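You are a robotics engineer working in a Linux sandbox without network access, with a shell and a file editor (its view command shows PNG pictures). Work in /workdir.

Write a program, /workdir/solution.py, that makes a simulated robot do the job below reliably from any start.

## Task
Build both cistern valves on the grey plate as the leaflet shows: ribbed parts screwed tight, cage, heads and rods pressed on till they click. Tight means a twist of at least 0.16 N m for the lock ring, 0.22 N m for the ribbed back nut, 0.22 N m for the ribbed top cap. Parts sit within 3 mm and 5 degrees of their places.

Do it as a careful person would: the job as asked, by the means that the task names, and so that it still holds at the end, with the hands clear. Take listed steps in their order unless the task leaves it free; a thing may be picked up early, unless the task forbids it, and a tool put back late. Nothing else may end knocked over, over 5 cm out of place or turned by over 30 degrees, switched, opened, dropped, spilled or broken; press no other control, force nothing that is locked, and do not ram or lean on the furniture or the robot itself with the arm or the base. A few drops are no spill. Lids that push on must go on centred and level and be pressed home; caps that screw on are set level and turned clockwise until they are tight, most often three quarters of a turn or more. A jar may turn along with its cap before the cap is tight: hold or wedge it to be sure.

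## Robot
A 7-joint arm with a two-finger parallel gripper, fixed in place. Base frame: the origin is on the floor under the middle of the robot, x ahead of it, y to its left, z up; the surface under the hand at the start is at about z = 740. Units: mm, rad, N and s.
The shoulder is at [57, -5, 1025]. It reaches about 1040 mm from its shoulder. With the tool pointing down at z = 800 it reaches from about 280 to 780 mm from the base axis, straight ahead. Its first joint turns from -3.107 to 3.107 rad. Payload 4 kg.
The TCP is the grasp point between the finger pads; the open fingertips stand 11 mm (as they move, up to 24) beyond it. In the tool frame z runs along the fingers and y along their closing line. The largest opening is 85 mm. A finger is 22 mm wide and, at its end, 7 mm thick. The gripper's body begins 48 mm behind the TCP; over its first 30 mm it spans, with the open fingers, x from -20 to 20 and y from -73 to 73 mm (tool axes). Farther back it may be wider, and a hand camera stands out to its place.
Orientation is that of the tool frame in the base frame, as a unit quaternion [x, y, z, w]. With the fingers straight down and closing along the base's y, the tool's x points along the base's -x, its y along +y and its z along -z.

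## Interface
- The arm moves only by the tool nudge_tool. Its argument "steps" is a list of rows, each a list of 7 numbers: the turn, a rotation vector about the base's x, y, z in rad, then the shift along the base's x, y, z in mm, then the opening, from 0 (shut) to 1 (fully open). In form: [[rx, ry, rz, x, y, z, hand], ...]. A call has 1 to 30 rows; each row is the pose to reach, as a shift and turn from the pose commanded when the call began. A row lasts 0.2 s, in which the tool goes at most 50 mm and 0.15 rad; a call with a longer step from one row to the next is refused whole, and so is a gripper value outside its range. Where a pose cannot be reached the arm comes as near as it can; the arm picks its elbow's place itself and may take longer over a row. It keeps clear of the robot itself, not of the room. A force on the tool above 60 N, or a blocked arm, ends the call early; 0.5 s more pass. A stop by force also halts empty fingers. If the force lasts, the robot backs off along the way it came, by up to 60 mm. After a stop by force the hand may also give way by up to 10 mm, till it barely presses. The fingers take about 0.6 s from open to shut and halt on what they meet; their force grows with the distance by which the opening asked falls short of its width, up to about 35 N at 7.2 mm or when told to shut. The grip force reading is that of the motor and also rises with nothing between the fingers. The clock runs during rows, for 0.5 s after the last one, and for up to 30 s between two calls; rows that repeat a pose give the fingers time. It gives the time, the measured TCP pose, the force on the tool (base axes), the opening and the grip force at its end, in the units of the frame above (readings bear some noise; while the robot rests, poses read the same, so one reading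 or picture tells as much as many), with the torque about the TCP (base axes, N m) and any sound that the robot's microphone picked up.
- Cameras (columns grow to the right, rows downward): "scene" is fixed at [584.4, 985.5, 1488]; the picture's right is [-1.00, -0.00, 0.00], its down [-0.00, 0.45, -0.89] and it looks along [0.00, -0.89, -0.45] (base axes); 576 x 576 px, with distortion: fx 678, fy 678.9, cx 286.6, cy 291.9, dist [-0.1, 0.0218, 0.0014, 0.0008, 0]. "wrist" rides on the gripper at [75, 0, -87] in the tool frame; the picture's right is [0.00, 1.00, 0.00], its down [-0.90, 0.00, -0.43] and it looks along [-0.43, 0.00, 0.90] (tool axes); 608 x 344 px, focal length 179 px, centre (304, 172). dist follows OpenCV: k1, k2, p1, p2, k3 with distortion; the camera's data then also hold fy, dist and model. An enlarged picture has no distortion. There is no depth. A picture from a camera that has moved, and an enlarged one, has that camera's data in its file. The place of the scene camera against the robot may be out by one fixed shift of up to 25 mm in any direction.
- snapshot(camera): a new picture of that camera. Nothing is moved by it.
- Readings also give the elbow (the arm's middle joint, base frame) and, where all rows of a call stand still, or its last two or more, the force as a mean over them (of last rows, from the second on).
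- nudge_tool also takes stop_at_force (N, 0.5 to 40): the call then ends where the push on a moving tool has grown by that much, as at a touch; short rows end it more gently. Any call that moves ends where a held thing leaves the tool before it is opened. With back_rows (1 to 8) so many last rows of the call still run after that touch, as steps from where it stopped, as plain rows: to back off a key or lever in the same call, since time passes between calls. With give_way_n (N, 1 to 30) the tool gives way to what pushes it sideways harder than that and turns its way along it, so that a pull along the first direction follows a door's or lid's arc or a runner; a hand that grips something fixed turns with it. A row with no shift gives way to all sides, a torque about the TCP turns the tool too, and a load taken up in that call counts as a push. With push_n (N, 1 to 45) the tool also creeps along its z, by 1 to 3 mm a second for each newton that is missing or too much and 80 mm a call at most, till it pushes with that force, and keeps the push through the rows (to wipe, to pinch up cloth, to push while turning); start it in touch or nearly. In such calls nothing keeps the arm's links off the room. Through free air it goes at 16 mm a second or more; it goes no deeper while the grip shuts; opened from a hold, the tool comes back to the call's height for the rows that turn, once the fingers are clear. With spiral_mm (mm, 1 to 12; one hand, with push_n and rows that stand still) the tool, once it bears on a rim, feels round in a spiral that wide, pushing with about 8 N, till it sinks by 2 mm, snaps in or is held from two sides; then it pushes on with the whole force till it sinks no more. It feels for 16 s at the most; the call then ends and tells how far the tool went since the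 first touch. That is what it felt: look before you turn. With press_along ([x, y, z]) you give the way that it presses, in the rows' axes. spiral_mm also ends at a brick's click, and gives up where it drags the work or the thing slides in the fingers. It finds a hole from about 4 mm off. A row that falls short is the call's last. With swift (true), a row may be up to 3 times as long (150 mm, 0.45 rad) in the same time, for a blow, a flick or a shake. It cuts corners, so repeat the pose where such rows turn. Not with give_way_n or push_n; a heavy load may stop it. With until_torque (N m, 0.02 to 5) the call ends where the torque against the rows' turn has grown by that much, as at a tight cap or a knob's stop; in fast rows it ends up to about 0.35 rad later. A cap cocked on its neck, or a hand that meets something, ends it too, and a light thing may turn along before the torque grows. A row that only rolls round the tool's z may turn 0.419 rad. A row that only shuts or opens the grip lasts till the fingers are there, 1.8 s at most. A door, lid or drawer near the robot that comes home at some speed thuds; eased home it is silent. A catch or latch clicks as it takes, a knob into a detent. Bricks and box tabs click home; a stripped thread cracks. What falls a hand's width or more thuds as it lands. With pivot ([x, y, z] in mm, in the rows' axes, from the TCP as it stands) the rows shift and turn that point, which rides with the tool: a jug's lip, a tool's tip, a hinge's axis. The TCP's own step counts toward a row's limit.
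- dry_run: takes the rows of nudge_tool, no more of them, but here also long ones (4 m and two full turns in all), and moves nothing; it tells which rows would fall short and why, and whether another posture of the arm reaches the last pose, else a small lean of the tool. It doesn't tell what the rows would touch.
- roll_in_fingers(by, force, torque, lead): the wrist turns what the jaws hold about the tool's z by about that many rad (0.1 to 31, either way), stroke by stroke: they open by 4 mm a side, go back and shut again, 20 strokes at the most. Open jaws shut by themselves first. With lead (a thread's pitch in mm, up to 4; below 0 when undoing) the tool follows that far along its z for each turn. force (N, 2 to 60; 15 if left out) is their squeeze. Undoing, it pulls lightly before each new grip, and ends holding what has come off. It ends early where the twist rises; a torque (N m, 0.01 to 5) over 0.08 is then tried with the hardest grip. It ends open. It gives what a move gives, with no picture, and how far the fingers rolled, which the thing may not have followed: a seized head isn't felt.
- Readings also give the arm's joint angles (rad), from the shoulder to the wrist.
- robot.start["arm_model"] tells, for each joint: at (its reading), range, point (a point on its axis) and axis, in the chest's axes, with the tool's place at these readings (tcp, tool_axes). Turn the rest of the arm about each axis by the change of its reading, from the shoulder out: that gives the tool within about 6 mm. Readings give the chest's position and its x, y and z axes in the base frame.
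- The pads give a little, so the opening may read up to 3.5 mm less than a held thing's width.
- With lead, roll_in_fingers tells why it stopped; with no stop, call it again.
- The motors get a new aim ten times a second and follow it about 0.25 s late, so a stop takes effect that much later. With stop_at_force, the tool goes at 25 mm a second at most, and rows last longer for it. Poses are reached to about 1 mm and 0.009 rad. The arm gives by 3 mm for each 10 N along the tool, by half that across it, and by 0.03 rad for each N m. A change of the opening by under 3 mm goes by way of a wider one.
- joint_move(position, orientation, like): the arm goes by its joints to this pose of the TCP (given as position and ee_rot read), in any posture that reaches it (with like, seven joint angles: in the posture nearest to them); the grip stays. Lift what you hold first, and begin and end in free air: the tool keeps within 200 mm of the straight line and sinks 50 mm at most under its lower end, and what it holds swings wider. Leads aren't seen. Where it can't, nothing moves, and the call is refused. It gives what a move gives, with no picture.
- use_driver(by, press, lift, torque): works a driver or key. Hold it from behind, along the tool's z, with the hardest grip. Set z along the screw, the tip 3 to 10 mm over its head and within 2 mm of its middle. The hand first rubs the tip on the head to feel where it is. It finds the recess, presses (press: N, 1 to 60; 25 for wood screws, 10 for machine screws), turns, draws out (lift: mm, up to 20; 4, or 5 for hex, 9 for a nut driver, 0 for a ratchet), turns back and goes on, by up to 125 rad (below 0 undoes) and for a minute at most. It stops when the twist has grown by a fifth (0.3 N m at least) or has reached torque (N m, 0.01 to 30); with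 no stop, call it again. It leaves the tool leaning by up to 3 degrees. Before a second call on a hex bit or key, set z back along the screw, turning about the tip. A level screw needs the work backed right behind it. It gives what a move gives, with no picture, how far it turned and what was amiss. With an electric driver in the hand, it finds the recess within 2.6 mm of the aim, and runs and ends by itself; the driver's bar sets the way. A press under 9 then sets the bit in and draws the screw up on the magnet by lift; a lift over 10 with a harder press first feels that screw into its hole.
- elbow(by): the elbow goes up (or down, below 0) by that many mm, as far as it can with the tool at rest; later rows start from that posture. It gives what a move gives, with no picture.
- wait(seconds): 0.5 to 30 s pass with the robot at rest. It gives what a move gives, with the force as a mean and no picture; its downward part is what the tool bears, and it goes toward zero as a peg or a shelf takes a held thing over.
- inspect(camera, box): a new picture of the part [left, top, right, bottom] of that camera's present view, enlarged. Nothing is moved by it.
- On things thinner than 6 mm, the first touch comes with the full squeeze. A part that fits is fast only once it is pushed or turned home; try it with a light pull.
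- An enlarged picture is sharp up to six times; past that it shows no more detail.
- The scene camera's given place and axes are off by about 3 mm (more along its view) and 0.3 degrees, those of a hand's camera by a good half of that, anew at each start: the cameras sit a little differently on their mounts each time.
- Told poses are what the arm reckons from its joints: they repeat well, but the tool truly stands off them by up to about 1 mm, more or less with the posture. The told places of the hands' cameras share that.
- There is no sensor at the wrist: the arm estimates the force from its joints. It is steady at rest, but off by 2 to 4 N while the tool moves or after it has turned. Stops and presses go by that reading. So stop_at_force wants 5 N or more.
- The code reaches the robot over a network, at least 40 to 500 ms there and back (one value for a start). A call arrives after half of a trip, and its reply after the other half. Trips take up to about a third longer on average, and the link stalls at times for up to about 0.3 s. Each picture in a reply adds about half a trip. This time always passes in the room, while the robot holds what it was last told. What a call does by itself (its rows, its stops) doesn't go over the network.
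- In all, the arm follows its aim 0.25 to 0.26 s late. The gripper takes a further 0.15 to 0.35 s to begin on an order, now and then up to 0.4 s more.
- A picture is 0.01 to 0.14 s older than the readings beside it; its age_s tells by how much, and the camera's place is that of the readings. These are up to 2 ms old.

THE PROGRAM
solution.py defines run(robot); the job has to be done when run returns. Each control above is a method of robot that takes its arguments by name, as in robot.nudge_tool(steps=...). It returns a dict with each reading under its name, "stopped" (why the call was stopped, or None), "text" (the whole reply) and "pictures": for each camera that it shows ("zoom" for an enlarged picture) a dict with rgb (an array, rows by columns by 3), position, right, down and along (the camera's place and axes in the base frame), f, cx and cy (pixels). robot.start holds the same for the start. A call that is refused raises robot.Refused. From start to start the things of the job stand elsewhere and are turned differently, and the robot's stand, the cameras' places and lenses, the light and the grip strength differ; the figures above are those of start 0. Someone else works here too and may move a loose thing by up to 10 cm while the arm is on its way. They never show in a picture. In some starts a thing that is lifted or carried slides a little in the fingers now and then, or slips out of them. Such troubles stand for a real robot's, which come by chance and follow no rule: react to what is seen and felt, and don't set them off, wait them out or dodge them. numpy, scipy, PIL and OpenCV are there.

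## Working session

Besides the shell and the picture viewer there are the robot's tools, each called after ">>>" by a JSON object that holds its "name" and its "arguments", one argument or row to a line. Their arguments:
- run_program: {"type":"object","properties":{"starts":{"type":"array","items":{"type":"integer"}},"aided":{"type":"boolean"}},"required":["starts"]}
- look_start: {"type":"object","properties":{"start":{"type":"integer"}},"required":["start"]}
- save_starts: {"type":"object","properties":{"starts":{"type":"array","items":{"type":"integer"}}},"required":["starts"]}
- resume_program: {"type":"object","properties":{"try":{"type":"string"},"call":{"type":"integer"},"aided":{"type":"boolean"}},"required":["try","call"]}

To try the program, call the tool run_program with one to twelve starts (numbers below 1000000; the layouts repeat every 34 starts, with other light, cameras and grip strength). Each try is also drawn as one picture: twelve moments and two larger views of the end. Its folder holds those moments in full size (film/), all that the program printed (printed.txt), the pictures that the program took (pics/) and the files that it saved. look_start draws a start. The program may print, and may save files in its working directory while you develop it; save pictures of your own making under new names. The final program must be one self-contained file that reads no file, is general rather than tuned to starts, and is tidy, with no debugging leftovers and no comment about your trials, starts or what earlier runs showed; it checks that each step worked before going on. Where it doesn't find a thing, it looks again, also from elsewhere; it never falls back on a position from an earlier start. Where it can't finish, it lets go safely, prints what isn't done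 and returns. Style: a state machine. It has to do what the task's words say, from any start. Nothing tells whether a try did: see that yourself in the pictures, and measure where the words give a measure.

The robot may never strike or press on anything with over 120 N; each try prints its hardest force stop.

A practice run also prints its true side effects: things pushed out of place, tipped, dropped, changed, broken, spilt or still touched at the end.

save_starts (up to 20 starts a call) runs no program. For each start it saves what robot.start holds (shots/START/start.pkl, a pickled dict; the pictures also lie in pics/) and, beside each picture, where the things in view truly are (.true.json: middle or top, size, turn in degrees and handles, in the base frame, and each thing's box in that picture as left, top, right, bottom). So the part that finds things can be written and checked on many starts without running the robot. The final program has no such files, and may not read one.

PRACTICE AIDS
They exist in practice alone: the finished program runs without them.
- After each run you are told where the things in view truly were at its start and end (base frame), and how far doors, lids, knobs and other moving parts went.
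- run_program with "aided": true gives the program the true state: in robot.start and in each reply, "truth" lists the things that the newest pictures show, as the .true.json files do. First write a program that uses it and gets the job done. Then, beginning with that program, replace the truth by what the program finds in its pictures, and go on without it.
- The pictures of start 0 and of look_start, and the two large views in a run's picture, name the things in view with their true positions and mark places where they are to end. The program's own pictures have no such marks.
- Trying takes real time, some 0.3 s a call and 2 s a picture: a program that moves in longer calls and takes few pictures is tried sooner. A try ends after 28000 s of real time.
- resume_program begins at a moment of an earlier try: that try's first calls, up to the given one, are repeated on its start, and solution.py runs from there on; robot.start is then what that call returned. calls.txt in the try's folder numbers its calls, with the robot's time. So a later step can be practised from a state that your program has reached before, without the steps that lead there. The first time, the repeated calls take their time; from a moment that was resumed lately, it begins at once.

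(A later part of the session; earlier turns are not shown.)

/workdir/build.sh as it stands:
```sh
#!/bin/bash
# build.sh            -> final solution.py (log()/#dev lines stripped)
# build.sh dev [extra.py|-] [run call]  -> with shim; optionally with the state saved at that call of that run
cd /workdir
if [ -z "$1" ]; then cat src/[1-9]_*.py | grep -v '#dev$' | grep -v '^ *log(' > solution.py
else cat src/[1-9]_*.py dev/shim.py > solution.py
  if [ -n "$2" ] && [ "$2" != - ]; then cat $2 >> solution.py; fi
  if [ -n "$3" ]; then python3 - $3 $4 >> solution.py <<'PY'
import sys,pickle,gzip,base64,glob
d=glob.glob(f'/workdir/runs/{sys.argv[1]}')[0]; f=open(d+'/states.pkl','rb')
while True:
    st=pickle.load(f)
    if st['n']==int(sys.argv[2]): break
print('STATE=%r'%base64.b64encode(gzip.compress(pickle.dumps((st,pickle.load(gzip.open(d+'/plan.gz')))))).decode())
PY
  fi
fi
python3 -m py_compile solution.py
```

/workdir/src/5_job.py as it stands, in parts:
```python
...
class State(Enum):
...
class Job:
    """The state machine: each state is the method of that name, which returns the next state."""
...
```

```bash
cd /workdir && tmp/L 033_start45 44 80 200 | head -90; sed -n '/def placing/,/offers = \[\]/p' src/4_bench.py
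```

```text
44   > nudge {saf:8,n:12,last:[0,0,0,3.88,-1.3,-52.0,0.59]} [579.2,-576.7,767.6] F [-0.5,-0.2,-0.2] T [0.08,-0.02,0.03] w 49.90 0.10 q3,6,7 [-0.01,0.91,0.0] t 97.40  
45 loose rubber washer 0.72 [0.34 0.14 0.  ] TRUE d [0.8 0.4 0.5] foot 0 yaw -163 tilt 0
46   > nudge {n:1,last:[0,0,0,0,0,0,0.0]} [579.1,-576.8,767.4] F [-0.27,-0.41,-0.1] T [0.14,-0.13,-0.08] w 33.20 34.50 q3,6,7 [-0.01,0.91,0.0] t 98.70  
47 gripped rubber washer TRUE d [ 0.3  0.  -0.5] foot 0 yaw -162 tilt 0
48   > nudge {n:4,last:[0,0,0,0,0,25.0,0.0]} [579.8,-577.0,792.4] F [0.7,-0.7,-0.9] T [0.14,0.08,-0.18] w 33.20 34.60 q3,6,7 [-0.01,0.95,0.0] t 100.20  
48 == CARRY rubber washer 1 clicks 0 real 95
49   > nudge {n:6,last:[0,0,0,0,0,120,0.0]} [579.4,-576.6,913.2] F [0.3,0.1,-1.2] T [-0.12,0.04,-0.07] w 33.20 35.10 q3,6,7 [0,1.23,0.0] t 102.00  
50   > joint {} [491.3,-427.1,922.7] F [-0.6,-0.5,-1.3] T [0.12,-0.12,0.02] w 33.20 34.70 q3,6,7 [0,0.78,-0.06] t 105.10  
50 == LINE_UP rubber washer 1 clicks 0 real 99
51 held rubber washer 0.67 [ 0.06 -0.87 -0.38] TRUE d [1.1 0.3 0.2] foot 156 yaw -161 tilt 1
52   > nudge {n:4,last:[0,-0,0,-0.6,-0.63,-13.38,0.0]} [491.7,-427.5,908.6] F [-0.2,1.6,-0.3] T [-0.12,-0.02,-0.07] w 33.20 34.50 q3,6,7 [0,0.74,-0.06] t 107.20  
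52 == INSERT rubber washer 1 clicks 0 real 102
53   > nudge {saf:7,n:26,last:[0,0,0,0,0,-74.12,0.0]} [490.9,-427.7,834.8] F [1.6,-0.7,-0.8] T [-0.05,0.24,-0.08] w 33.20 34.40 q3,6,7 [0.01,0.56,-0.06] t 113.00  
53 insert foot 67.78 low 65.95
53 == RELEASE rubber washer 1 clicks 0 real 106
54   > nudge {n:1,last:[0,0,0,0,0,0,0.54]} [490.9,-427.7,834.9] F [1.63,-0.4,-0.6] T [-0.15,0.26,-0.02] w 45.90 0.10 q3,6,7 [0.01,0.56,-0.06] t 114.20  
54 == CHECK rubber washer 1 clicks 0 real 108
55   > nudge {n:5,last:[0,0,0,0,0,90,0.54]} [490.5,-427.8,925.2] F [-0.6,-2.8,1.2] T [0.36,0.02,0.02] w 45.90 0.00 q3,6,7 [0.01,0.78,-0.05] t 115.80  
56   > joint {} [491.5,-427.6,925.1] F [-0.8,-3.5,-0.9] T [0.4,-0.02,-0.18] w 45.90 0.00 q3,6,7 [0.02,1.31,-0.05] t 118.10  
57   > nudge {n:1,last:[0,0,0,0,0,0,1.0]} [491.5,-427.6,925.1] F [-0.73,-3.24,-1.01] T [0.42,-0.01,-0.17] w 84.90 0.00 q3,6,7 [0.02,1.31,-0.05] t 119.20  
59   > joint {} [492.0,-427.3,924.9] F [-0.7,-1.3,-0.5] T [0.01,0.04,-0.11] w 84.90 0.10 q3,6,7 [-0.01,1.31,1.94] t 125.90  
60 check rubber washer 0.37 [-0.03 -0.6  13.92] TRUE d [ 0.7 -0.2  2.4] foot 27 yaw -165 tilt 16
60 check rubber washer 0.37 [-0.03 -0.6  13.92] TRUE d [ 0.7 -0.2  2.4] foot 27 yaw -165 tilt 16
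60 == APPROACH rubber washer 2 clicks 0 real 116
60 hold 16.96 ((0,50),0.6999999999999997,array([-1.13, 0.94, 0.  , 1.47,-0.95, 0.9 , 2.14]))
61   > joint {} [484.9,-430.8,912.9] F [1.0,0.3,0.7] T [-0.2,0.13,0.15] w 84.90 0.00 q3,6,7 [-0.03,1.05,1.91] t 130.90  
62   > nudge {n:1,last:[0,0,0,0,0,0,0.59]} [484.9,-430.8,912.9] F [0.85,0.5,0.74] T [-0.16,0.13,0.15] w 49.90 0.00 q3,6,7 [-0.03,1.05,1.91] t 132.30  
63   > nudge {saf:14,n:4,last:[0,0,0,0,0,-60,0.59]} [485.2,-430.5,853.0] F [-0.7,-0.6,-2.4] T [0.14,-0.27,0.06] w 49.90 0.00 q3,6,7 [-0.06,0.95,2.01] t 135.50  
64 loose rubber washer 0.41 [-0.35  0.1   0.  ] TRUE d [ 0.4 -0.1  2.4] foot 27 yaw -165 tilt 16
64 == PICK rubber washer 2 clicks 0 real 123
65   > nudge {saf:8,n:12,last:[0,0,0,-0.35,0.1,-52.0,0.59]} [484.7,-430.1,801.1] F [3.0,0.8,2.3] T [-0.14,0.58,0.05] w 49.90 0.10 q3,6,7 [-0.07,0.88,2.11] t 138.60  
66 loose rubber washer 0.00 [0.71 1.33 0.  ] TRUE d [1.1 1.3 2.4] foot 27 yaw -165 tilt 16
66 == APPROACH rubber washer 3 clicks 0 real 125
66 hold 16.96 ((0,50),0.6999999999999997,array([-1.13, 0.94, 0.  , 1.47,-0.95, 0.9 , 2.14]))
67   > nudge {n:6,last:[0,0,0,0,0,120,0.59]} [484.5,-429.9,920.8] F [0.7,0.7,1.0] T [-0.08,0.25,-0.14] w 49.90 0.00 q3,6,7 [-0.03,1.06,1.89] t 141.90  
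68   > joint {} [484.7,-430.1,920.7] F [-0.3,0.9,1.5] T [-0.03,0.14,-0.17] w 49.90 0.00 q3,6,7 [-0.03,1.06,1.9] t 142.70  
69   > nudge {saf:14,n:5,last:[0,0,0,0,0,-68.0,0.59]} [484.6,-430.4,852.8] F [2.0,-1.3,0.7] T [0.11,0.2,0.23] w 49.90 0.10 q3,6,7 [-0.06,0.94,2.01] t 146.20  
70 loose rubber washer 0.42 [ 0.02 -0.11  0.  ] TRUE d [ 0.4 -0.2  2.4] foot 27 yaw -165 tilt 16
70 == PICK rubber washer 3 clicks 0 real 131
71   > nudge {saf:8,n:12,last:[0,0,0,0.02,-0.11,-52.0,0.59]} [484.9,-430.4,800.7] F [-1.1,0.2,-1.4] T [-0.04,-0.18,-0.02] w 49.90 0.00 q3,6,7 [-0.09,0.86,2.1] t 149.30  
72 loose rubber washer 0.00 [ 1.09 -0.16  0.  ] TRUE d [ 1.5 -0.3  2.4] foot 27 yaw -165 tilt 16
72 == APPROACH rubber washer 4 clicks 0 real 134
72 hold 16.96 ((0,50),0.6999999999999997,array([-1.13, 0.94, 0.  , 1.47,-0.95, 0.9 , 2.14]))
73   > nudge {n:6,last:[0,0,0,0,0,120,0.59]} [484.4,-430.2,920.4] F [-2.5,-1.1,-0.5] T [0.03,-0.26,0.12] w 49.90 0.10 q3,6,7 [-0.03,1.06,1.89] t 152.50  
74   > joint {} [484.8,-430.5,920.8] F [-2.7,-1.8,-0.6] T [0.21,-0.25,0.07] w 49.90 0.00 q3,6,7 [-0.03,1.06,1.89] t 153.30  
75   > nudge {saf:14,n:5,last:[0,0,0,0,0,-68.0,0.59]} [484.6,-430.5,852.9] F [0.7,1.2,0.8] T [-0.21,0.13,-0.04] w 49.90 0.10 q3,6,7 [-0.07,0.94,2.01] t 156.80  
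76 loose rubber washer 0.43 [0.28 0.04 0.  ] TRUE d [ 0.7 -0.1  2.4] foot 27 yaw -165 tilt 16
76 == PICK rubber washer 4 clicks 0 real 140
77   > nudge {saf:8,n:12,last:[0,0,0,0.28,0.04,-52.0,0.59]} [484.9,-430.2,800.5] F [-1.6,0.6,-1.3] T [0.07,-0.3,-0.09] w 49.90 0.10 q3,6,7 [-0.07,0.87,2.11] t 159.90  
78 loose rubber washer 0.00 [0.65 0.31 0.  ] TRUE d [1.3 0.2 2.4] foot 27 yaw -165 tilt 16
78 == APPROACH rubber washer 5 clicks 0 real 142
78 hold 16.96 ((0,50),0.6999999999999997,array([-1.13, 0.94, 0.  , 1.47,-0.95, 0.9 , 2.14]))
79   > nudge {n:6,last:[0,0,0,0,0,120,0.59]} [485.6,-430.2,920.7] F [1.2,0.4,-1.4] T [0.06,-0.02,0.01] w 49.90 0.10 q3,6,7 [-0.03,1.06,1.89] t 163.10  
80   > joint {} [485.6,-430.3,920.6] F [0.8,-0.2,-1.2] T [0.1,-0.02,-0.03] w 49.90 0.20 q3,6,7 [-0.04,1.06,1.89] t 163.90  
    def placing(self, part, held, ignored=()):
        """(cost, pose of the part) for the best way round to set it on its guide."""
        place, blocks = self.place_of(part), self.blocks([part, *ignored])
        low = Pose(at_height(place.p, self.lowest(part, held)), place.R)
        blocks = blocks[np.hypot(*(blocks[:, :2] - place.p[:2]).T) > 5]
        offers = []
```

```bash
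cd /workdir && cat > dev/e21.py <<'EOF'

# ---- practice only: stops once a part is done
_choose=Job.choose; STOP_AFTER='flush seal'
def _choose2(j):
    if j.bench[STOP_AFTER].fitted: return State.PARK
    return _choose(j)
Job.choose=_choose2
EOF
./build.sh dev dev/e21.py 033_start45 54
```

```text
(no output)
```

>>> {"name": "resume_program", "arguments": {
  "try": "033_start45",
  "call": 54,
  "aided": true
}}

```text
start 45: the program ran to its end; ended at 442 s after 142 calls; force stops 0; side effects: none; picture: runs/034_start45/film.png
truly, at the start (base frame, mm): flush seal middle [703.0, -248.0, 747.0], turned -130.0 degrees; overflow pipe middle [600.0, -270.0, 807.0], turned 95.0 degrees; weight ring middle [655.0, -338.0, 746.0], turned -135.0 degrees; yellow float middle [369.0, -480.0, 758.0], turned -16.0 degrees; rubber washer middle [579.0, -577.0, 744.0], turned -163.0 degrees; blue float middle [277.0, -614.0, 764.0], turned -133.0 degrees; inlet filter middle [444.0, -556.0, 758.0], turned 0.0 degrees; diaphragm plug middle [248.0, -493.0, 751.0], turned -167.0 degrees; valve cage middle [664.0, -48.0, 796.0], turned 113.0 degrees; lock ring middle [583.0, -136.0, 749.0], turned -31.0 degrees; rod head middle [784.0, -36.0, 758.0], turned 98.0 degrees; green push rod middle [441.0, -700.0, 768.0], turned 104.0 degrees; orange push rod middle [296.0, -454.0, 768.0], turned 29.0 degrees; ribbed back nut middle [425.0, -303.0, 748.0], turned -129.0 degrees; inlet head middle [173.0, -695.0, 764.0], turned -109.0 degrees; ribbed top cap middle [352.0, -375.0, 748.0], turned 155.0 degrees
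truly, at the end (base frame, mm): flush seal middle [566.0, -354.0, 779.0], turned -161.0 degrees; overflow pipe middle [600.0, -270.0, 807.0], turned 95.0 degrees; weight ring middle [655.0, -338.0, 746.0], turned -135.0 degrees; yellow float middle [369.0, -480.0, 758.0], turned -16.0 degrees; rubber washer middle [491.0, -427.0, 764.0], turned 65.0 degrees; blue float middle [277.0, -614.0, 764.0], turned -133.0 degrees; inlet filter middle [444.0, -556.0, 758.0], turned 0.0 degrees; diaphragm plug middle [248.0, -493.0, 751.0], turned -167.0 degrees; valve cage middle [664.0, -48.0, 796.0], turned 113.0 degrees; lock ring middle [583.0, -136.0, 749.0], turned -31.0 degrees; rod head middle [784.0, -36.0, 758.0], turned 98.0 degrees; green push rod middle [441.0, -700.0, 768.0], turned 104.0 degrees; orange push rod middle [296.0, -454.0, 768.0], turned 29.0 degrees; ribbed back nut middle [425.0, -303.0, 748.0], turned -129.0 degrees; inlet head middle [173.0, -695.0, 764.0], turned -109.0 degrees; ribbed top cap middle [352.0, -375.0, 748.0], turned 155.0 degrees
Both valves are built.
```

```bash
cd /workdir && tmp/S 034_start45 0 200 | cut -c1-190 | head -90; cat tmp/S tmp/E tmp/R
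```

```text
56 == CHECK rubber washer 1 clicks 0 real 69
62 check rubber washer 0.35 [-0.1 -0.1 11.01] TRUE d [0.7 0.3 -0.5] foot 27 yaw -165 tilt 16
62 check rubber washer 0.35 [-0.1 -0.1 11.01] TRUE d [0.7 0.3 -0.5] foot 27 yaw -165 tilt 16
62 == APPROACH rubber washer 1 clicks 0 real 77
62 hold 16.96 ((2.9617742669430024e-06, 50), 0.6999999999999997, ([-1.12, 0.95, 0. , 1.47, -0.96, 0.9 , 2.15]))
66 hidden
66 == PICK rubber washer 1 clicks 0 real 84
68 hidden
70 gripped rubber washer TRUE d [0.8 -0.1 -0.5] foot 26 yaw -164 tilt 15
71 == CARRY rubber washer 1 clicks 0 real 89
74 == LINE_UP rubber washer 1 clicks 0 real 93
75 held rubber washer 0.55 [-0.68 0.34 0.55] TRUE d [0. -0.5 -0.8] foot 150 yaw 164 tilt 15
76 == INSERT rubber washer 1 clicks 0 real 98
78 insert foot 29.18 low 20
79 insert foot 28.62 low 20
80 blocked rubber washer TRUE d [0.6 -0.5 -0.9] foot 25 yaw 164 tilt 15
81 == LINE_UP rubber washer 2 clicks 0 real 111
82 held rubber washer 0.55 [0.17 -0.41 -0.08] TRUE d [0.7 -0.2 -0.6] foot 146 yaw 164 tilt 15
83 == INSERT rubber washer 2 clicks 0 real 114
85 insert foot 29.22 low 20
86 insert foot 29.22 low 20
87 blocked rubber washer TRUE d [0.9 -0. -1.3] foot 25 yaw 164 tilt 15
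88 == LINE_UP rubber washer 3 clicks 0 real 129
89 held rubber washer 0.54 [-0.07 0.06 -0.21] TRUE d [0.6 0.1 -1.5] foot 145 yaw 164 tilt 15
90 == INSERT rubber washer 3 clicks 0 real 131
92 insert foot 29.66 low 20
93 insert foot 29.12 low 20
94 blocked rubber washer TRUE d [0.4 -0.2 -1.4] foot 25 yaw 165 tilt 15
95 == LINE_UP rubber washer 4 clicks 0 real 146
96 held rubber washer 0.55 [0.22 0.34 0.13] TRUE d [0.2 -0.2 -1. ] foot 146 yaw 165 tilt 14
97 == INSERT rubber washer 4 clicks 0 real 149
99 insert foot 28.97 low 20
100 insert foot 28.67 low 20
101 blocked rubber washer TRUE d [1.1 -0.4 -0.8] foot 25 yaw 165 tilt 15
102 == LINE_UP rubber washer 5 clicks 0 real 164
103 held rubber washer 0.54 [-0.2 -0.38 0.24] TRUE d [0.8 -0.2 -1.1] foot 146 yaw 165 tilt 15
104 == INSERT rubber washer 5 clicks 0 real 168
106 insert foot 29.37 low 20
107 insert foot 29.17 low 20
108 blocked rubber washer TRUE d [1.1 -0.1 -1.3] foot 26 yaw 165 tilt 15
109 == LINE_UP rubber washer 6 clicks 0 real 181
110 held rubber washer 0.54 [0.08 0.08 -0.48] TRUE d [0.4 -0.4 -1.1] foot 145 yaw 165 tilt 15
111 == INSERT rubber washer 6 clicks 0 real 184
113 insert foot 42.19 low 20
114 insert foot 28.61 low 20
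115 insert foot 28.14 low 20
116 blocked rubber washer TRUE d [0.6 0. -1.4] foot 24 yaw 164 tilt 14
117 == LINE_UP rubber washer 7 clicks 0 real 199
118 held rubber washer 0.55 [0.45 -0.06 0.2 ] TRUE d [0.3 -0.5 -1.1] foot 145 yaw 165 tilt 15
119 == INSERT rubber washer 7 clicks 0 real 202
121 insert foot 41.36 low 20
122 insert foot 37.85 low 20
123 insert foot 30.64 low 20
124 blocked rubber washer TRUE d [0.8 -0.1 -0.9] foot 26 yaw 165 tilt 15
125 == LINE_UP rubber washer 8 clicks 0 real 217
126 held rubber washer 0.55 [-0.18 0.16 0.68] TRUE d [0.8 -0.1 -1.1] foot 146 yaw 165 tilt 14
127 == INSERT rubber washer 8 clicks 0 real 220
129 insert foot 40.70 low 20
130 insert foot 40.11 low 20
131 blocked rubber washer TRUE d [0.9 -0.7 -1.4] foot 37 yaw 165 tilt 14
132 == SET_DOWN rubber washer 1 clicks 0 real 232
132 hold 12.49 ((0.0, 50), 0.7000725750006445, ([-1.06, 1.05, 0. , 1.34, 0.8 , 1.07, -2.27]))
133 !REFUSED joint_move it found no way there; nothing moved {'position': [156.77854236193832, -567.85707416133, 993.7217038272106], 'like': [-1.0550361862341504, 0.73803
147 tumbled rubber washer [150.29 -570.22 747.03] 0.76 0.00 TRUE d [0.6 0.1 0.5] foot 0 yaw 17 tilt 0
147 tumbled rubber washer [150.29 -570.22 747.03] 0.76 0.00 TRUE d [0.6 0.1 0.5] foot 0 yaw 17 tilt 0
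147 tumbled rubber washer [150.29 -570.22 747.03] 0.76 0.00 TRUE d [0.6 0.1 0.5] foot 0 yaw 17 tilt 0
147 == CHOOSE rubber washer 1 clicks 0 real 274
147 == APPROACH rubber washer 2 clicks 0 real 274
147 hold 4.02 ((0.0, 50), 1.4901161193847656e-08, ([-1.41, 0.93, 0. , 1.34, -0. , 0.87, -0. ]))
150 loose rubber washer 0.77 [0.05 -0.15 0. ] TRUE d [0.6 -0.1 0.5] foot 0 yaw 17 tilt 0
150 == PICK rubber washer 2 clicks 0 real 283
152 loose rubber washer 0.76 [0.11 0.05 0. ] TRUE d [0.7 -0. 0.5] foot 0 yaw 17 tilt 0
154 gripped rubber washer TRUE d [-0.3 -0. -1.5] foot 1 yaw 18 tilt 2
155 == CARRY rubber washer 2 clicks 0 real 290
157 == LINE_UP rubber washer 1 clicks 0 real 294
158 held rubber washer 0.69 [0.16 -0.85 -0.96] TRUE d [0.5 0.9 -0.5] foot 156 yaw 58 tilt 2
159 == INSERT rubber washer 1 clicks 0 real 297
160 insert foot 68.96 low 67.60
160 == RELEASE rubber washer 1 clicks 0 real 303
161 == CHECK rubber washer 2 clicks 0 real 304
167 check rubber washer 0.49 [0.06 1.01 0. ] TRUE d [0.8 0.4 0.5] foot 20 yaw 65 tilt 0
167 check rubber washer 0.49 [0.06 1.01 0. ] TRUE d [0.8 0.4 0.5] foot 20 yaw 65 tilt 0
167 == CHOOSE rubber washer 2 clicks 0 real 312
167 == APPROACH flush seal 1 clicks 0 real 312
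167 hold 4.20 ((0.0, 40), 0.0, ([-0.37, 1.19, 0. , 0.72, 0. , 1.23, -0. ]))
171 loose flush seal 0.75 [3.48 0.9 0. ] TRUE d [0.5 0.5 0. ] foot 0 yaw -130 tilt 0
171 == PICK flush seal 1 clicks 0 real 320
173 loose flush seal 0.77 [-0. -0.03 0. ] TRUE d [0.5 0.5 0. ] foot 0 yaw -130 tilt 0
175 gripped flush seal TRUE d [0.5 -0.5 0. ] foot 0 yaw -130 tilt 1
176 == CARRY flush seal 1 clicks 0 real 325
#!/bin/bash
# S run [from to [width]] : log without the calls
awk -v a=${2:-0} -v b=${3:-99999} '!($1 ~ /^[0-9]+$/) || ($1>=a && $1<=b)' /workdir/runs/$1/log.txt | grep -v '^[0-9]*   > ' | sed -e 's/  */ /g' -e 's/\[ /[/g' -e 's/array//g'| cut -c1-${4:-170}
#!/bin/bash
# E run : only the unusual events
/workdir/tmp/S $1 ${2:-0} ${3:-99999} ${4:-150} | grep -v '^[0-9]* \(found\|hold\|loose\|gripped\|held\|insert\|check\|rub\|cal\|arc\|wound\|stroke\|rectangle\|wedged\|parked\)\|== \(CHOOSE\|APPROACH\|PICK\|CARRY\|LINE_UP\|INSERT\|RELEASE\|CHECK\|CLICK\|SURVEY\|CALIBRATE\|WIND_NUT\|RUN_DOWN\|TIGHTEN_RING\|TIGHTEN_CAP\|PRESS_AGAIN\|PARK\) .* 1 clicks\|== CHECK \(lock ring\|rod head\) 2\|== \(PICK\|CARRY\|INSERT\)' | uniq | sed -e 's/TRUE d /T/' -e 's/ clicks / c/' -e 's/ real [0-9]*$//'
#!/bin/bash
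# R run [from to] : recovery events, compact
/workdir/tmp/E $1 ${2:-0} ${3:-99999} | grep -v '^ \|^$\|CHOOSE\|RECOVER\|== SEARCH .* 1 c\|== APPROACH\|INJECT\|Traceback\|twist\|eased\|TIGHTEN' | sed -e 's/ foot -*[0-9]* yaw -*[0-9]*//' -e 's/it found no way.*//' -e 's/\(tumbled [a-z ]*\)\[[^]]*\] /\1/' | cut -c1-110 | uniq
```

```bash
cd /workdir && ./build.sh dev && rm -rf src_035 && cp -r src src_035 && df -h . | tail -1
```

```text
/dev/vda        252G  6.2G   75G   8% /
```

>>> {"name": "run_program", "arguments": {
  "starts": [87,72,70,71,75,76,77,81]
}}

```text
start 87: the program ran to its end; ended at 1868 s after 722 calls; force stops 0; side effects: none; picture: runs/035_start87/film.png
truly, at the start (base frame, mm): flush seal middle [686.0, 25.0, 747.0], turned -28.0 degrees; overflow pipe middle [896.0, -43.0, 807.0], turned 133.0 degrees; weight ring middle [484.0, -208.0, 746.0], turned 57.0 degrees; yellow float middle [645.0, -109.0, 758.0], turned 72.0 degrees; rubber washer middle [506.0, -572.0, 744.0], turned -64.0 degrees; blue float middle [285.0, -398.0, 764.0], turned -153.0 degrees; inlet filter middle [178.0, -502.0, 758.0], turned 37.0 degrees; diaphragm plug middle [394.0, -205.0, 751.0], turned 17.0 degrees; valve cage middle [718.0, -179.0, 796.0], turned 68.0 degrees; lock ring middle [684.0, -349.0, 749.0], turned 5.0 degrees; rod head middle [776.0, -282.0, 758.0], turned -72.0 degrees; green push rod middle [280.0, -662.0, 768.0], turned 8.0 degrees; orange push rod middle [566.0, -432.0, 768.0], turned -29.0 degrees; ribbed back nut middle [529.0, -481.0, 748.0], turned -175.0 degrees; inlet head middle [170.0, -442.0, 764.0], turned -19.0 degrees; ribbed top cap middle [316.0, -500.0, 748.0], turned 38.0 degrees
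truly, at the end (base frame, mm): overflow pipe middle [565.0, -283.0, 843.0], turned 132.0 degrees; weight ring middle [565.0, -283.0, 786.0], turned 122.0 degrees; yellow float middle [565.0, -283.0, 810.0], turned 53.0 degrees; rubber washer middle [491.0, -357.0, 764.0], turned -52.0 degrees; blue float middle [491.0, -357.0, 809.0], turned -141.0 degrees; diaphragm plug middle [491.0, -357.0, 907.0], turned 15.0 degrees; valve cage middle [566.0, -283.0, 820.0], turned 106.0 degrees; lock ring middle [566.0, -283.0, 870.0], turned 61.0 degrees; rod head middle [565.0, -283.0, 915.0], turned -135.0 degrees; green push rod middle [575.0, -273.0, 949.0], turned 48.0 degrees; orange push rod middle [555.0, -293.0, 949.0], turned 52.0 degrees; ribbed back nut middle [491.0, -357.0, 777.0], turned -160.0 degrees; inlet head middle [491.0, -357.0, 882.0], turned 21.0 degrees; ribbed top cap middle [491.0, -357.0, 901.0], turned 48.0 degrees
Both valves are built.

start 72: the program ran to its end; ended at 1614 s after 712 calls; force stops 0; side effects: none; picture: runs/035_start72/film.png
truly, at the start (base frame, mm): flush seal middle [692.0, -86.0, 747.0], turned 115.0 degrees; overflow pipe middle [536.0, -427.0, 807.0], turned -172.0 degrees; weight ring middle [357.0, -151.0, 746.0], turned -86.0 degrees; yellow float middle [425.0, -533.0, 758.0], turned 62.0 degrees; rubber washer middle [188.0, -582.0, 744.0], turned 113.0 degrees; blue float middle [104.0, -400.0, 764.0], turned -116.0 degrees; inlet filter middle [179.0, -783.0, 758.0], turned 35.0 degrees; diaphragm plug middle [323.0, -309.0, 751.0], turned 29.0 degrees; valve cage middle [497.0, -269.0, 796.0], turned 55.0 degrees; lock ring middle [402.0, -245.0, 749.0], turned -151.0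 degrees; rod head middle [527.0, -162.0, 758.0], turned -113.0 degrees; green push rod middle [150.0, -638.0, 768.0], turned -139.0 degrees; orange push rod middle [7.0, -498.0, 768.0], turned -18.0 degrees; ribbed back nut middle [203.0, -340.0, 748.0], turned 5.0 degrees; inlet head middle [255.0, -496.0, 764.0], turned 9.0 degrees; ribbed top cap middle [306.0, -579.0, 748.0], turned 58.0 degrees
truly, at the end (base frame, mm): overflow pipe middle [388.0, -389.0, 843.0], turned 169.0 degrees; yellow float middle [389.0, -389.0, 810.0], turned -153.0 degrees; blue float middle [315.0, -464.0, 809.0], turned -93.0 degrees; diaphragm plug middle [314.0, -463.0, 907.0], turned -67.0 degrees; valve cage middle [389.0, -389.0, 820.0], turned 133.0 degrees; lock ring middle [389.0, -389.0, 870.0], turned -70.0 degrees; rod head middle [388.0, -389.0, 915.0], turned -135.0 degrees; green push rod middle [398.0, -379.0, 949.0], turned -106.0 degrees; orange push rod middle [378.0, -399.0, 949.0], turned -57.0 degrees; inlet head middle [314.0, -463.0, 882.0], turned -141.0 degrees; ribbed top cap middle [314.0, -463.0, 900.0], turned 15.0 degrees
Both valves are built.

start 70: the program ran to its end; ended at 1678 s after 641 calls; force stops 0; side effects: none; picture: runs/035_start70/film.png
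truly, at the start (base frame, mm): flush seal middle [518.0, -39.0, 747.0], turned -108.0 degrees; overflow pipe middle [604.0, 51.0, 807.0], turned 98.0 degrees; weight ring middle [699.0, -22.0, 746.0], turned 88.0 degrees; yellow float middle [608.0, -103.0, 758.0], turned 144.0 degrees; rubber washer middle [196.0, -433.0, 744.0], turned -161.0 degrees; blue float middle [362.0, -300.0, 764.0], turned 33.0 degrees; inlet filter middle [659.0, -373.0, 758.0], turned 3.0 degrees; diaphragm plug middle [326.0, -227.0, 751.0], turned -163.0 degrees; valve cage middle [820.0, -92.0, 796.0], turned 146.0 degrees; lock ring middle [479.0, -124.0, 749.0], turned -92.0 degrees; rod head middle [726.0, -274.0, 758.0], turned -109.0 degrees; green push rod middle [384.0, -403.0, 768.0], turned -165.0 degrees; orange push rod middle [648.0, -278.0, 768.0], turned 159.0 degrees; ribbed back nut middle [471.0, -400.0, 748.0], turned -54.0 degrees; inlet head middle [574.0, -361.0, 764.0], turned 169.0 degrees; ribbed top cap middle [278.0, -392.0, 748.0], turned -83.0 degrees
truly, at the end (base frame, mm): overflow pipe middle [566.0, -212.0, 843.0], turned 58.0 degrees; yellow float middle [566.0, -213.0, 810.0], turned 124.0 degrees; blue float middle [492.0, -287.0, 809.0], turned 42.0 degrees; diaphragm plug middle [491.0, -287.0, 907.0], turned 139.0 degrees; valve cage middle [566.0, -212.0, 820.0], turned -145.0 degrees; lock ring middle [566.0, -212.0, 870.0], turned -8.0 degrees; rod head middle [566.0, -212.0, 915.0], turned -135.0 degrees; green push rod middle [575.0, -202.0, 949.0], turned -132.0 degrees; orange push rod middle [556.0, -222.0, 949.0], turned -127.0 degrees; ribbed back nut middle [491.0, -286.0, 777.0], turned -131.0 degrees; inlet head middle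 [491.0, -287.0, 882.0], turned 106.0 degrees; ribbed top cap middle [491.0, -287.0, 900.0], turned -148.0 degrees
Both valves are built.

start 71: the program ran to its end; ended at 1922 s after 753 calls; force stops 0; side effects: none; picture: runs/035_start71/film.png
truly, at the start (base frame, mm): flush seal middle [735.0, -250.0, 747.0], turned 143.0 degrees; overflow pipe middle [718.0, -104.0, 807.0], turned -121.0 degrees; weight ring middle [405.0, -111.0, 746.0], turned 91.0 degrees; yellow float middle [541.0, -14.0, 758.0], turned 1.0 degrees; rubber washer middle [460.0, -177.0, 744.0], turned 167.0 degrees; blue float middle [492.0, -91.0, 764.0], turned 52.0 degrees; inlet filter middle [358.0, -217.0, 758.0], turned -105.0 degrees; diaphragm plug middle [307.0, -180.0, 751.0], turned 71.0 degrees; valve cage middle [824.0, -57.0, 796.0], turned 126.0 degrees; lock ring middle [699.0, 104.0, 749.0], turned 22.0 degrees; rod head middle [853.0, 64.0, 758.0], turned -70.0 degrees; green push rod middle [649.0, -243.0, 768.0], turned -92.0 degrees; orange push rod middle [407.0, -337.0, 768.0], turned -62.0 degrees; ribbed back nut middle [310.0, -285.0, 748.0], turned -89.0 degrees; inlet head middle [373.0, -417.0, 764.0], turned -3.0 degrees; ribbed top cap middle [238.0, -602.0, 748.0], turned -151.0 degrees
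truly, at the end (base frame, mm): overflow pipe middle [601.0, -177.0, 843.0], turned 47.0 degrees; weight ring middle [601.0, -177.0, 786.0], turned 92.0 degrees; yellow float middle [602.0, -177.0, 810.0], turned -16.0 degrees; blue float middle [527.0, -251.0, 809.0], turned 38.0 degrees; diaphragm plug middle [527.0, -252.0, 906.0], turned 58.0 degrees; valve cage middle [601.0, -177.0, 820.0], turned -126.0 degrees; lock ring middle [601.0, -177.0, 870.0], turned 110.0 degrees; rod head middle [601.0, -177.0, 915.0], turned -134.0 degrees; green push rod middle [611.0, -166.0, 949.0], turned -77.0 degrees; orange push rod middle [591.0, -187.0, 949.0], turned 27.0 degrees; ribbed back nut middle [527.0, -251.0, 777.0], turned -81.0 degrees; inlet head middle [527.0, -251.0, 882.0], turned 4.0 degrees; ribbed top cap middle [527.0, -251.0, 900.0], turned -135.0 degrees
Both valves are built.

start 75: the program ran to its end; ended at 2087 s after 800 calls; force stops 0; side effects: none; picture: runs/035_start75/film.png
truly, at the start (base frame, mm): flush seal middle [453.0, -213.0, 747.0], turned 63.0 degrees; overflow pipe middle [717.0, -193.0, 807.0], turned 79.0 degrees; weight ring middle [504.0, -119.0, 746.0], turned -10.0 degrees; yellow float middle [893.0, -82.0, 758.0], turned 77.0 degrees; rubber washer middle [371.0, -199.0, 744.0], turned -138.0 degrees; blue float middle [678.0, -378.0, 764.0], turned -169.0 degrees; inlet filter middle [515.0, -566.0, 758.0], turned -24.0 degrees; diaphragm plug middle [453.0, -397.0, 751.0], turned 78.0 degrees; valve cage middle [609.0, -39.0, 796.0], turned -58.0 degrees; lock ring middle [707.0, 39.0, 749.0], turned 18.0 degrees; rod head middle [824.0, -38.0, 758.0], turned -136.0 degrees; green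 push rod middle [765.0, -234.0, 768.0], turned 65.0 degrees; orange push rod middle [363.0, -283.0, 768.0], turned -66.0 degrees; ribbed back nut middle [224.0, -534.0, 748.0], turned 34.0 degrees; inlet head middle [503.0, -442.0, 764.0], turned -91.0 degrees; ribbed top cap middle [335.0, -453.0, 748.0], turned 43.0 degrees
truly, at the end (base frame, mm): overflow pipe middle [601.0, -248.0, 843.0], turned 65.0 degrees; weight ring middle [602.0, -248.0, 786.0], turned -32.0 degrees; yellow float middle [601.0, -248.0, 810.0], turned 70.0 degrees; rubber washer middle [527.0, -322.0, 764.0], turned -142.0 degrees; blue float middle [526.0, -322.0, 809.0], turned -175.0 degrees; diaphragm plug middle [526.0, -322.0, 906.0], turned 2.0 degrees; valve cage middle [601.0, -248.0, 820.0], turned 16.0 degrees; lock ring middle [601.0, -248.0, 870.0], turned 84.0 degrees; rod head middle [601.0, -248.0, 915.0], turned -135.0 degrees; green push rod middle [611.0, -238.0, 949.0], turned 58.0 degrees; orange push rod middle [363.0, -283.0, 768.0], turned -66.0 degrees; ribbed back nut middle [527.0, -322.0, 777.0], turned 60.0 degrees; inlet head middle [527.0, -322.0, 882.0], turned -164.0 degrees; ribbed top cap middle [526.0, -322.0, 900.0], turned -35.0 degrees; leaflet middle [787.0, -511.0, 873.0], turned -137.0 degrees
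Stopped, since the step SEARCH keeps failing. Not done: orange push rod.

start 76: the program ran to its end; ended at 1635 s after 691 calls; force stops 0; side effects: none; picture: runs/035_start76/film.png
truly, at the start (base frame, mm): flush seal middle [539.0, 7.0, 747.0], turned -80.0 degrees; overflow pipe middle [597.0, -308.0, 807.0], turned -97.0 degrees; weight ring middle [648.0, -85.0, 746.0], turned -43.0 degrees; yellow float middle [726.0, -181.0, 758.0], turned 164.0 degrees; rubber washer middle [216.0, -398.0, 744.0], turned 6.0 degrees; blue float middle [501.0, -354.0, 764.0], turned -93.0 degrees; inlet filter middle [230.0, -275.0, 758.0], turned -134.0 degrees; diaphragm plug middle [385.0, -228.0, 751.0], turned 67.0 degrees; valve cage middle [790.0, -79.0, 796.0], turned 148.0 degrees; lock ring middle [680.0, -12.0, 749.0], turned -47.0 degrees; rod head middle [664.0, 90.0, 758.0], turned -12.0 degrees; green push rod middle [331.0, -167.0, 768.0], turned -28.0 degrees; orange push rod middle [399.0, -424.0, 768.0], turned 16.0 degrees; ribbed back nut middle [418.0, -318.0, 748.0], turned -82.0 degrees; inlet head middle [304.0, -209.0, 764.0], turned 158.0 degrees; ribbed top cap middle [278.0, -339.0, 748.0], turned -35.0 degrees
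truly, at the end (base frame, mm): overflow pipe middle [601.0, -177.0, 843.0], turned -91.0 degrees; weight ring middle [600.0, -178.0, 786.0], turned -81.0 degrees; yellow float middle [601.0, -177.0, 810.0], turned 156.0 degrees; rubber washer middle [528.0, -251.0, 764.0], turned 41.0 degrees; blue float middle [527.0, -252.0, 809.0], turned -84.0 degrees; diaphragm plug middle [526.0, -252.0, 907.0], turned 172.0 degrees; valve cage middle [601.0, -177.0, 820.0], turned -115.0 degrees; lock ring middle [601.0, -177.0, 870.0], turned 50.0 degrees; rod head middle [601.0, -177.0, 915.0], turned -135.0 degrees; green push rod middle [611.0, -167.0, 949.0], turned -10.0 degrees; orange push rod middle [591.0, -187.0, 949.0], turned 114.0 degrees; ribbed back nut middle [527.0, -251.0, 777.0], turned -73.0 degrees; inlet head middle [527.0, -251.0, 882.0], turned -47.0 degrees; ribbed top cap middle [526.0, -251.0, 900.0], turned 77.0 degrees
Both valves are built.

start 77: the program ran to its end; ended at 1672 s after 692 calls; force stops 0; side effects: none; picture: runs/035_start77/film.png
truly, at the start (base frame, mm): flush seal middle [693.0, -17.0, 747.0], turned -5.0 degrees; overflow pipe middle [836.0, -87.0, 807.0], turned -164.0 degrees; weight ring middle [718.0, 83.0, 746.0], turned 48.0 degrees; yellow float middle [567.0, -150.0, 758.0], turned 0.0 degrees; rubber washer middle [321.0, -374.0, 744.0], turned -59.0 degrees; blue float middle [355.0, -511.0, 764.0], turned 46.0 degrees; inlet filter middle [515.0, -558.0, 758.0], turned -103.0 degrees; diaphragm plug middle [472.0, -259.0, 751.0], turned -174.0 degrees; valve cage middle [804.0, 2.0, 796.0], turned 114.0 degrees; lock ring middle [766.0, -252.0, 749.0], turned -44.0 degrees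; rod head middle [593.0, -43.0, 758.0], turned 133.0 degrees; green push rod middle [659.0, -414.0, 768.0], turned 169.0 degrees; orange push rod middle [520.0, -368.0, 768.0], turned 41.0 degrees; ribbed back nut middle [421.0, -634.0, 748.0], turned -19.0 degrees; inlet head middle [421.0, -338.0, 764.0], turned 109.0 degrees; ribbed top cap middle [411.0, -205.0, 748.0], turned -10.0 degrees
truly, at the end (base frame, mm): overflow pipe middle [672.0, -177.0, 843.0], turned 177.0 degrees; weight ring middle [672.0, -177.0, 786.0], turned 4.0 degrees; yellow float middle [671.0, -177.0, 810.0], turned -156.0 degrees; rubber washer middle [597.0, -250.0, 764.0], turned -22.0 degrees; blue float middle [597.0, -251.0, 809.0], turned 80.0 degrees; diaphragm plug middle [597.0, -251.0, 907.0], turned -175.0 degrees; valve cage middle [672.0, -177.0, 820.0], turned 162.0 degrees; lock ring middle [672.0, -177.0, 870.0], turned 31.0 degrees; rod head middle [672.0, -177.0, 915.0], turned -135.0 degrees; green push rod middle [682.0, -167.0, 949.0], turned -174.0 degrees; orange push rod middle [662.0, -187.0, 949.0], turned 122.0 degrees; ribbed back nut middle [597.0, -251.0, 777.0], turned -1.0 degrees; inlet head middle [597.0, -251.0, 882.0], turned 121.0 degrees; ribbed top cap middle [597.0, -251.0, 900.0], turned -36.0 degrees
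Both valves are built.

start 81: the program ran to its end; ended at 1614 s after 677 calls; force stops 0; side effects: none; picture: runs/035_start81/film.png
truly, at the start (base frame, mm): flush seal middle [348.0, 393.0, 747.0], turned -56.0 degrees; overflow pipe middle [238.0, 441.0, 807.0], turned 65.0 degrees; weight ring middle [144.0, 418.0, 746.0], turned 29.0 degrees; yellow float middle [256.0, 351.0, 758.0], turned -129.0 degrees; rubber washer middle [498.0, 144.0, 744.0], turned 63.0 degrees; blue float middle [681.0, 9.0, 764.0], turned -109.0 degrees; inlet filter middle [490.0, 14.0, 758.0], turned -153.0 degrees; diaphragm plug middle [848.0, 36.0, 751.0], turned -149.0 degrees; valve cage middle [550.0, 348.0, 796.0], turned 22.0 degrees; lock ring middle [155.0, 655.0, 749.0], turned -46.0 degrees; rod head middle [269.0, 689.0, 758.0], turned 162.0 degrees; green push rod middle [485.0, 432.0, 768.0], turned 141.0 degrees; orange push rod middle [620.0, 392.0, 768.0], turned 78.0 degrees; ribbed back nut middle [421.0, 169.0, 748.0], turned 151.0 degrees; inlet head middle [628.0, 192.0, 764.0], turned 33.0 degrees; ribbed top cap middle [612.0, -81.0, 748.0], turned 71.0 degrees
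truly, at the end (base frame, mm): overflow pipe middle [460.0, 318.0, 843.0], turned 23.0 degrees; weight ring middle [460.0, 318.0, 786.0], turned -19.0 degrees; yellow float middle [460.0, 318.0, 810.0], turned -160.0 degrees; rubber washer middle [534.0, 244.0, 764.0], turned 68.0 degrees; blue float middle [534.0, 244.0, 809.0], turned -81.0 degrees; diaphragm plug middle [535.0, 244.0, 906.0], turned 178.0 degrees; valve cage middle [460.0, 318.0, 820.0], turned 133.0 degrees; lock ring middle [460.0, 318.0, 870.0], turned 16.0 degrees; rod head middle [460.0, 318.0, 915.0], turned -45.0 degrees; green push rod middle [450.0, 328.0, 949.0], turned 136.0 degrees; orange push rod middle [470.0, 308.0, 949.0], turned 50.0 degrees; ribbed back nut middle [534.0, 244.0, 777.0], turned 129.0 degrees; inlet head middle [534.0, 244.0, 882.0], turned -14.0 degrees; ribbed top cap middle [534.0, 244.0, 900.0], turned 18.0 degrees
Both valves are built.
```

```bash
cd /workdir; for s in 87 72 70 71 75 76 77 81; do echo "#### $s"; tmp/E 035_start$s | cut -c1-130 | head -60; done
```

```text
#### 87
270 == RECOVER weight ring 1 c0
272 == SEARCH weight ring 1 c0
301 tumbled weight ring [484.25 -208.04 746. ] 0.65 0.00 
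301 == APPROACH weight ring 2 c0
475 == TIGHTEN_RING lock ring 2 c1
593 twist 0.36
603 == TIGHTEN_CAP ribbed top cap 2 c2
617 twist 0.78
722 END
#### 72
328 == APPROACH yellow float 2 c0
331 == SEARCH yellow float 1 c0
364 tumbled yellow float [410.73 -625.19 758.05] 0.72 0.00 
364 == APPROACH yellow float 3 c0
596 twist 0.58
657 == ALIGN rod head 1 c3
663 == CHECK rod head 3 c3
712 END
#### 70
526 twist 0.47
585 == ALIGN rod head 1 c3
591 == CHECK rod head 3 c3
641 END
#### 71
49 == APPROACH rubber washer 2 c0
52 == SEARCH rubber washer 1 c0
85 tumbled rubber washer [505.73 -149.01 744.5 ] 0.67 0.00 
85 == APPROACH rubber washer 3 c0
258 == RECOVER overflow pipe 1 c0
260 == SEARCH overflow pipe 1 c0
292 tumbled overflow pipe [705. -234. 763.2] 0.69 93.27 
300 tumbled green push rod [717. -297. 747.] 0.54 85.22 
300 == APPROACH overflow pipe 2 c0
307 hidden
310 !REFUSED joint_move it found no way there; nothing moved {'position': [594.2060738833907, -163.75955424509755, 1065.8802887098
621 twist 0.49
690 == SET_DOWN green push rod 1 c3
704 tumbled green push rod [157.33 -508.49 747.09] 0.58 85.31 
704 == APPROACH green push rod 2 c3
712 !REFUSED joint_move it found no way there; nothing moved {'position': [602.3441018267844, -150.66256180060293, 1016.5222193757
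712 !REFUSED joint_move it found no way there; nothing moved {'position': [331.09737881176073, -414.5724370492878, 986.48296916044
727 == CHOOSE green push rod 2 c4
750 END
#### 75
284 == RECOVER inlet filter 1 c0
286 == SEARCH inlet filter 1 c0
318 tumbled inlet filter [477. -588. 745.4] 0.56 89.67 
318 == APPROACH inlet filter 2 c0
327 == SET_DOWN inlet filter 1 c0
328 !REFUSED joint_move it found no way there; nothing moved {'position': [161.71140089458643, -510.285774168541, 913.286149712635
342 tumbled inlet filter [179.64 -519.59 759.15] 0.74 0.00 
342 == APPROACH inlet filter 3 c0
361 == CHOOSE inlet filter 2 c0
594 twist 0.77
677 == SEARCH orange push rod 1 c4
703 == SEARCH_GUIDE orange push rod 1 c4
707 == SEARCH orange push rod 2 c4
733 == SEARCH_GUIDE orange push rod 2 c4
737 == SEARCH orange push rod 3 c4
763 == SEARCH_GUIDE orange push rod 3 c4
767 == SEARCH orange push rod 4 c4
793 == SEARCH_GUIDE orange push rod 4 c4
797 Traceback (most recent call last):
 File "solution.py", line 1909, in run
 job.run()
 ~~~~~~~^^
 File "solution.py", line 1991, in _jrun
 _Jrun(j,setup(j,state) or state)
 ~~~~~^^^^^^^^^^^^^^^^^^^^^^^^^^^
 File "solution.py", line 1350, in run
 raise Trouble(f"the step {state.name} keeps failing")
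<run_path>.Trouble: the step SEARCH keeps failing

799 END
#### 76
562 twist 0.24
572 == TIGHTEN_CAP ribbed top cap 2 c2
586 twist 0.34
691 END
#### 77
353 == SEARCH lock ring 1 c2
381 tumbled lock ring [703.01 -326.81 749.75] 0.70 0.00 
381 == APPROACH lock ring 2 c2
446 == TIGHTEN_RING lock ring 2 c1
563 twist -0.05
573 == TIGHTEN_CAP ribbed top cap 2 c2
587 twist 0.77
692 END
#### 81
7 !REFUSED joint_move it found no way there; nothing moved {'position': [-15.93118086855874, 554.8283119775938, 1100.0], 'like': [
8 !REFUSED joint_move it found no way there; nothing moved {'position': [-15.93118086855874, 554.8283119775938, 1100.0], 'like': [
347 == RECOVER valve cage 1 c1
349 == SEARCH valve cage 1 c1
355 !REFUSED joint_move it found no way there; nothing moved {'position': [-15.93118086855874, 554.8283119775938, 1100.0], 'like':
356 !REFUSED joint_move it found no way there; nothing moved {'position': [-15.93118086855874, 554.8283119775938, 1100.0], 'like':
378 tumbled valve cage [549.24 350.27 796.1 ] 0.56 0.00 
378 == APPROACH valve cage 2 c1
566 twist 0.59
673 END
```

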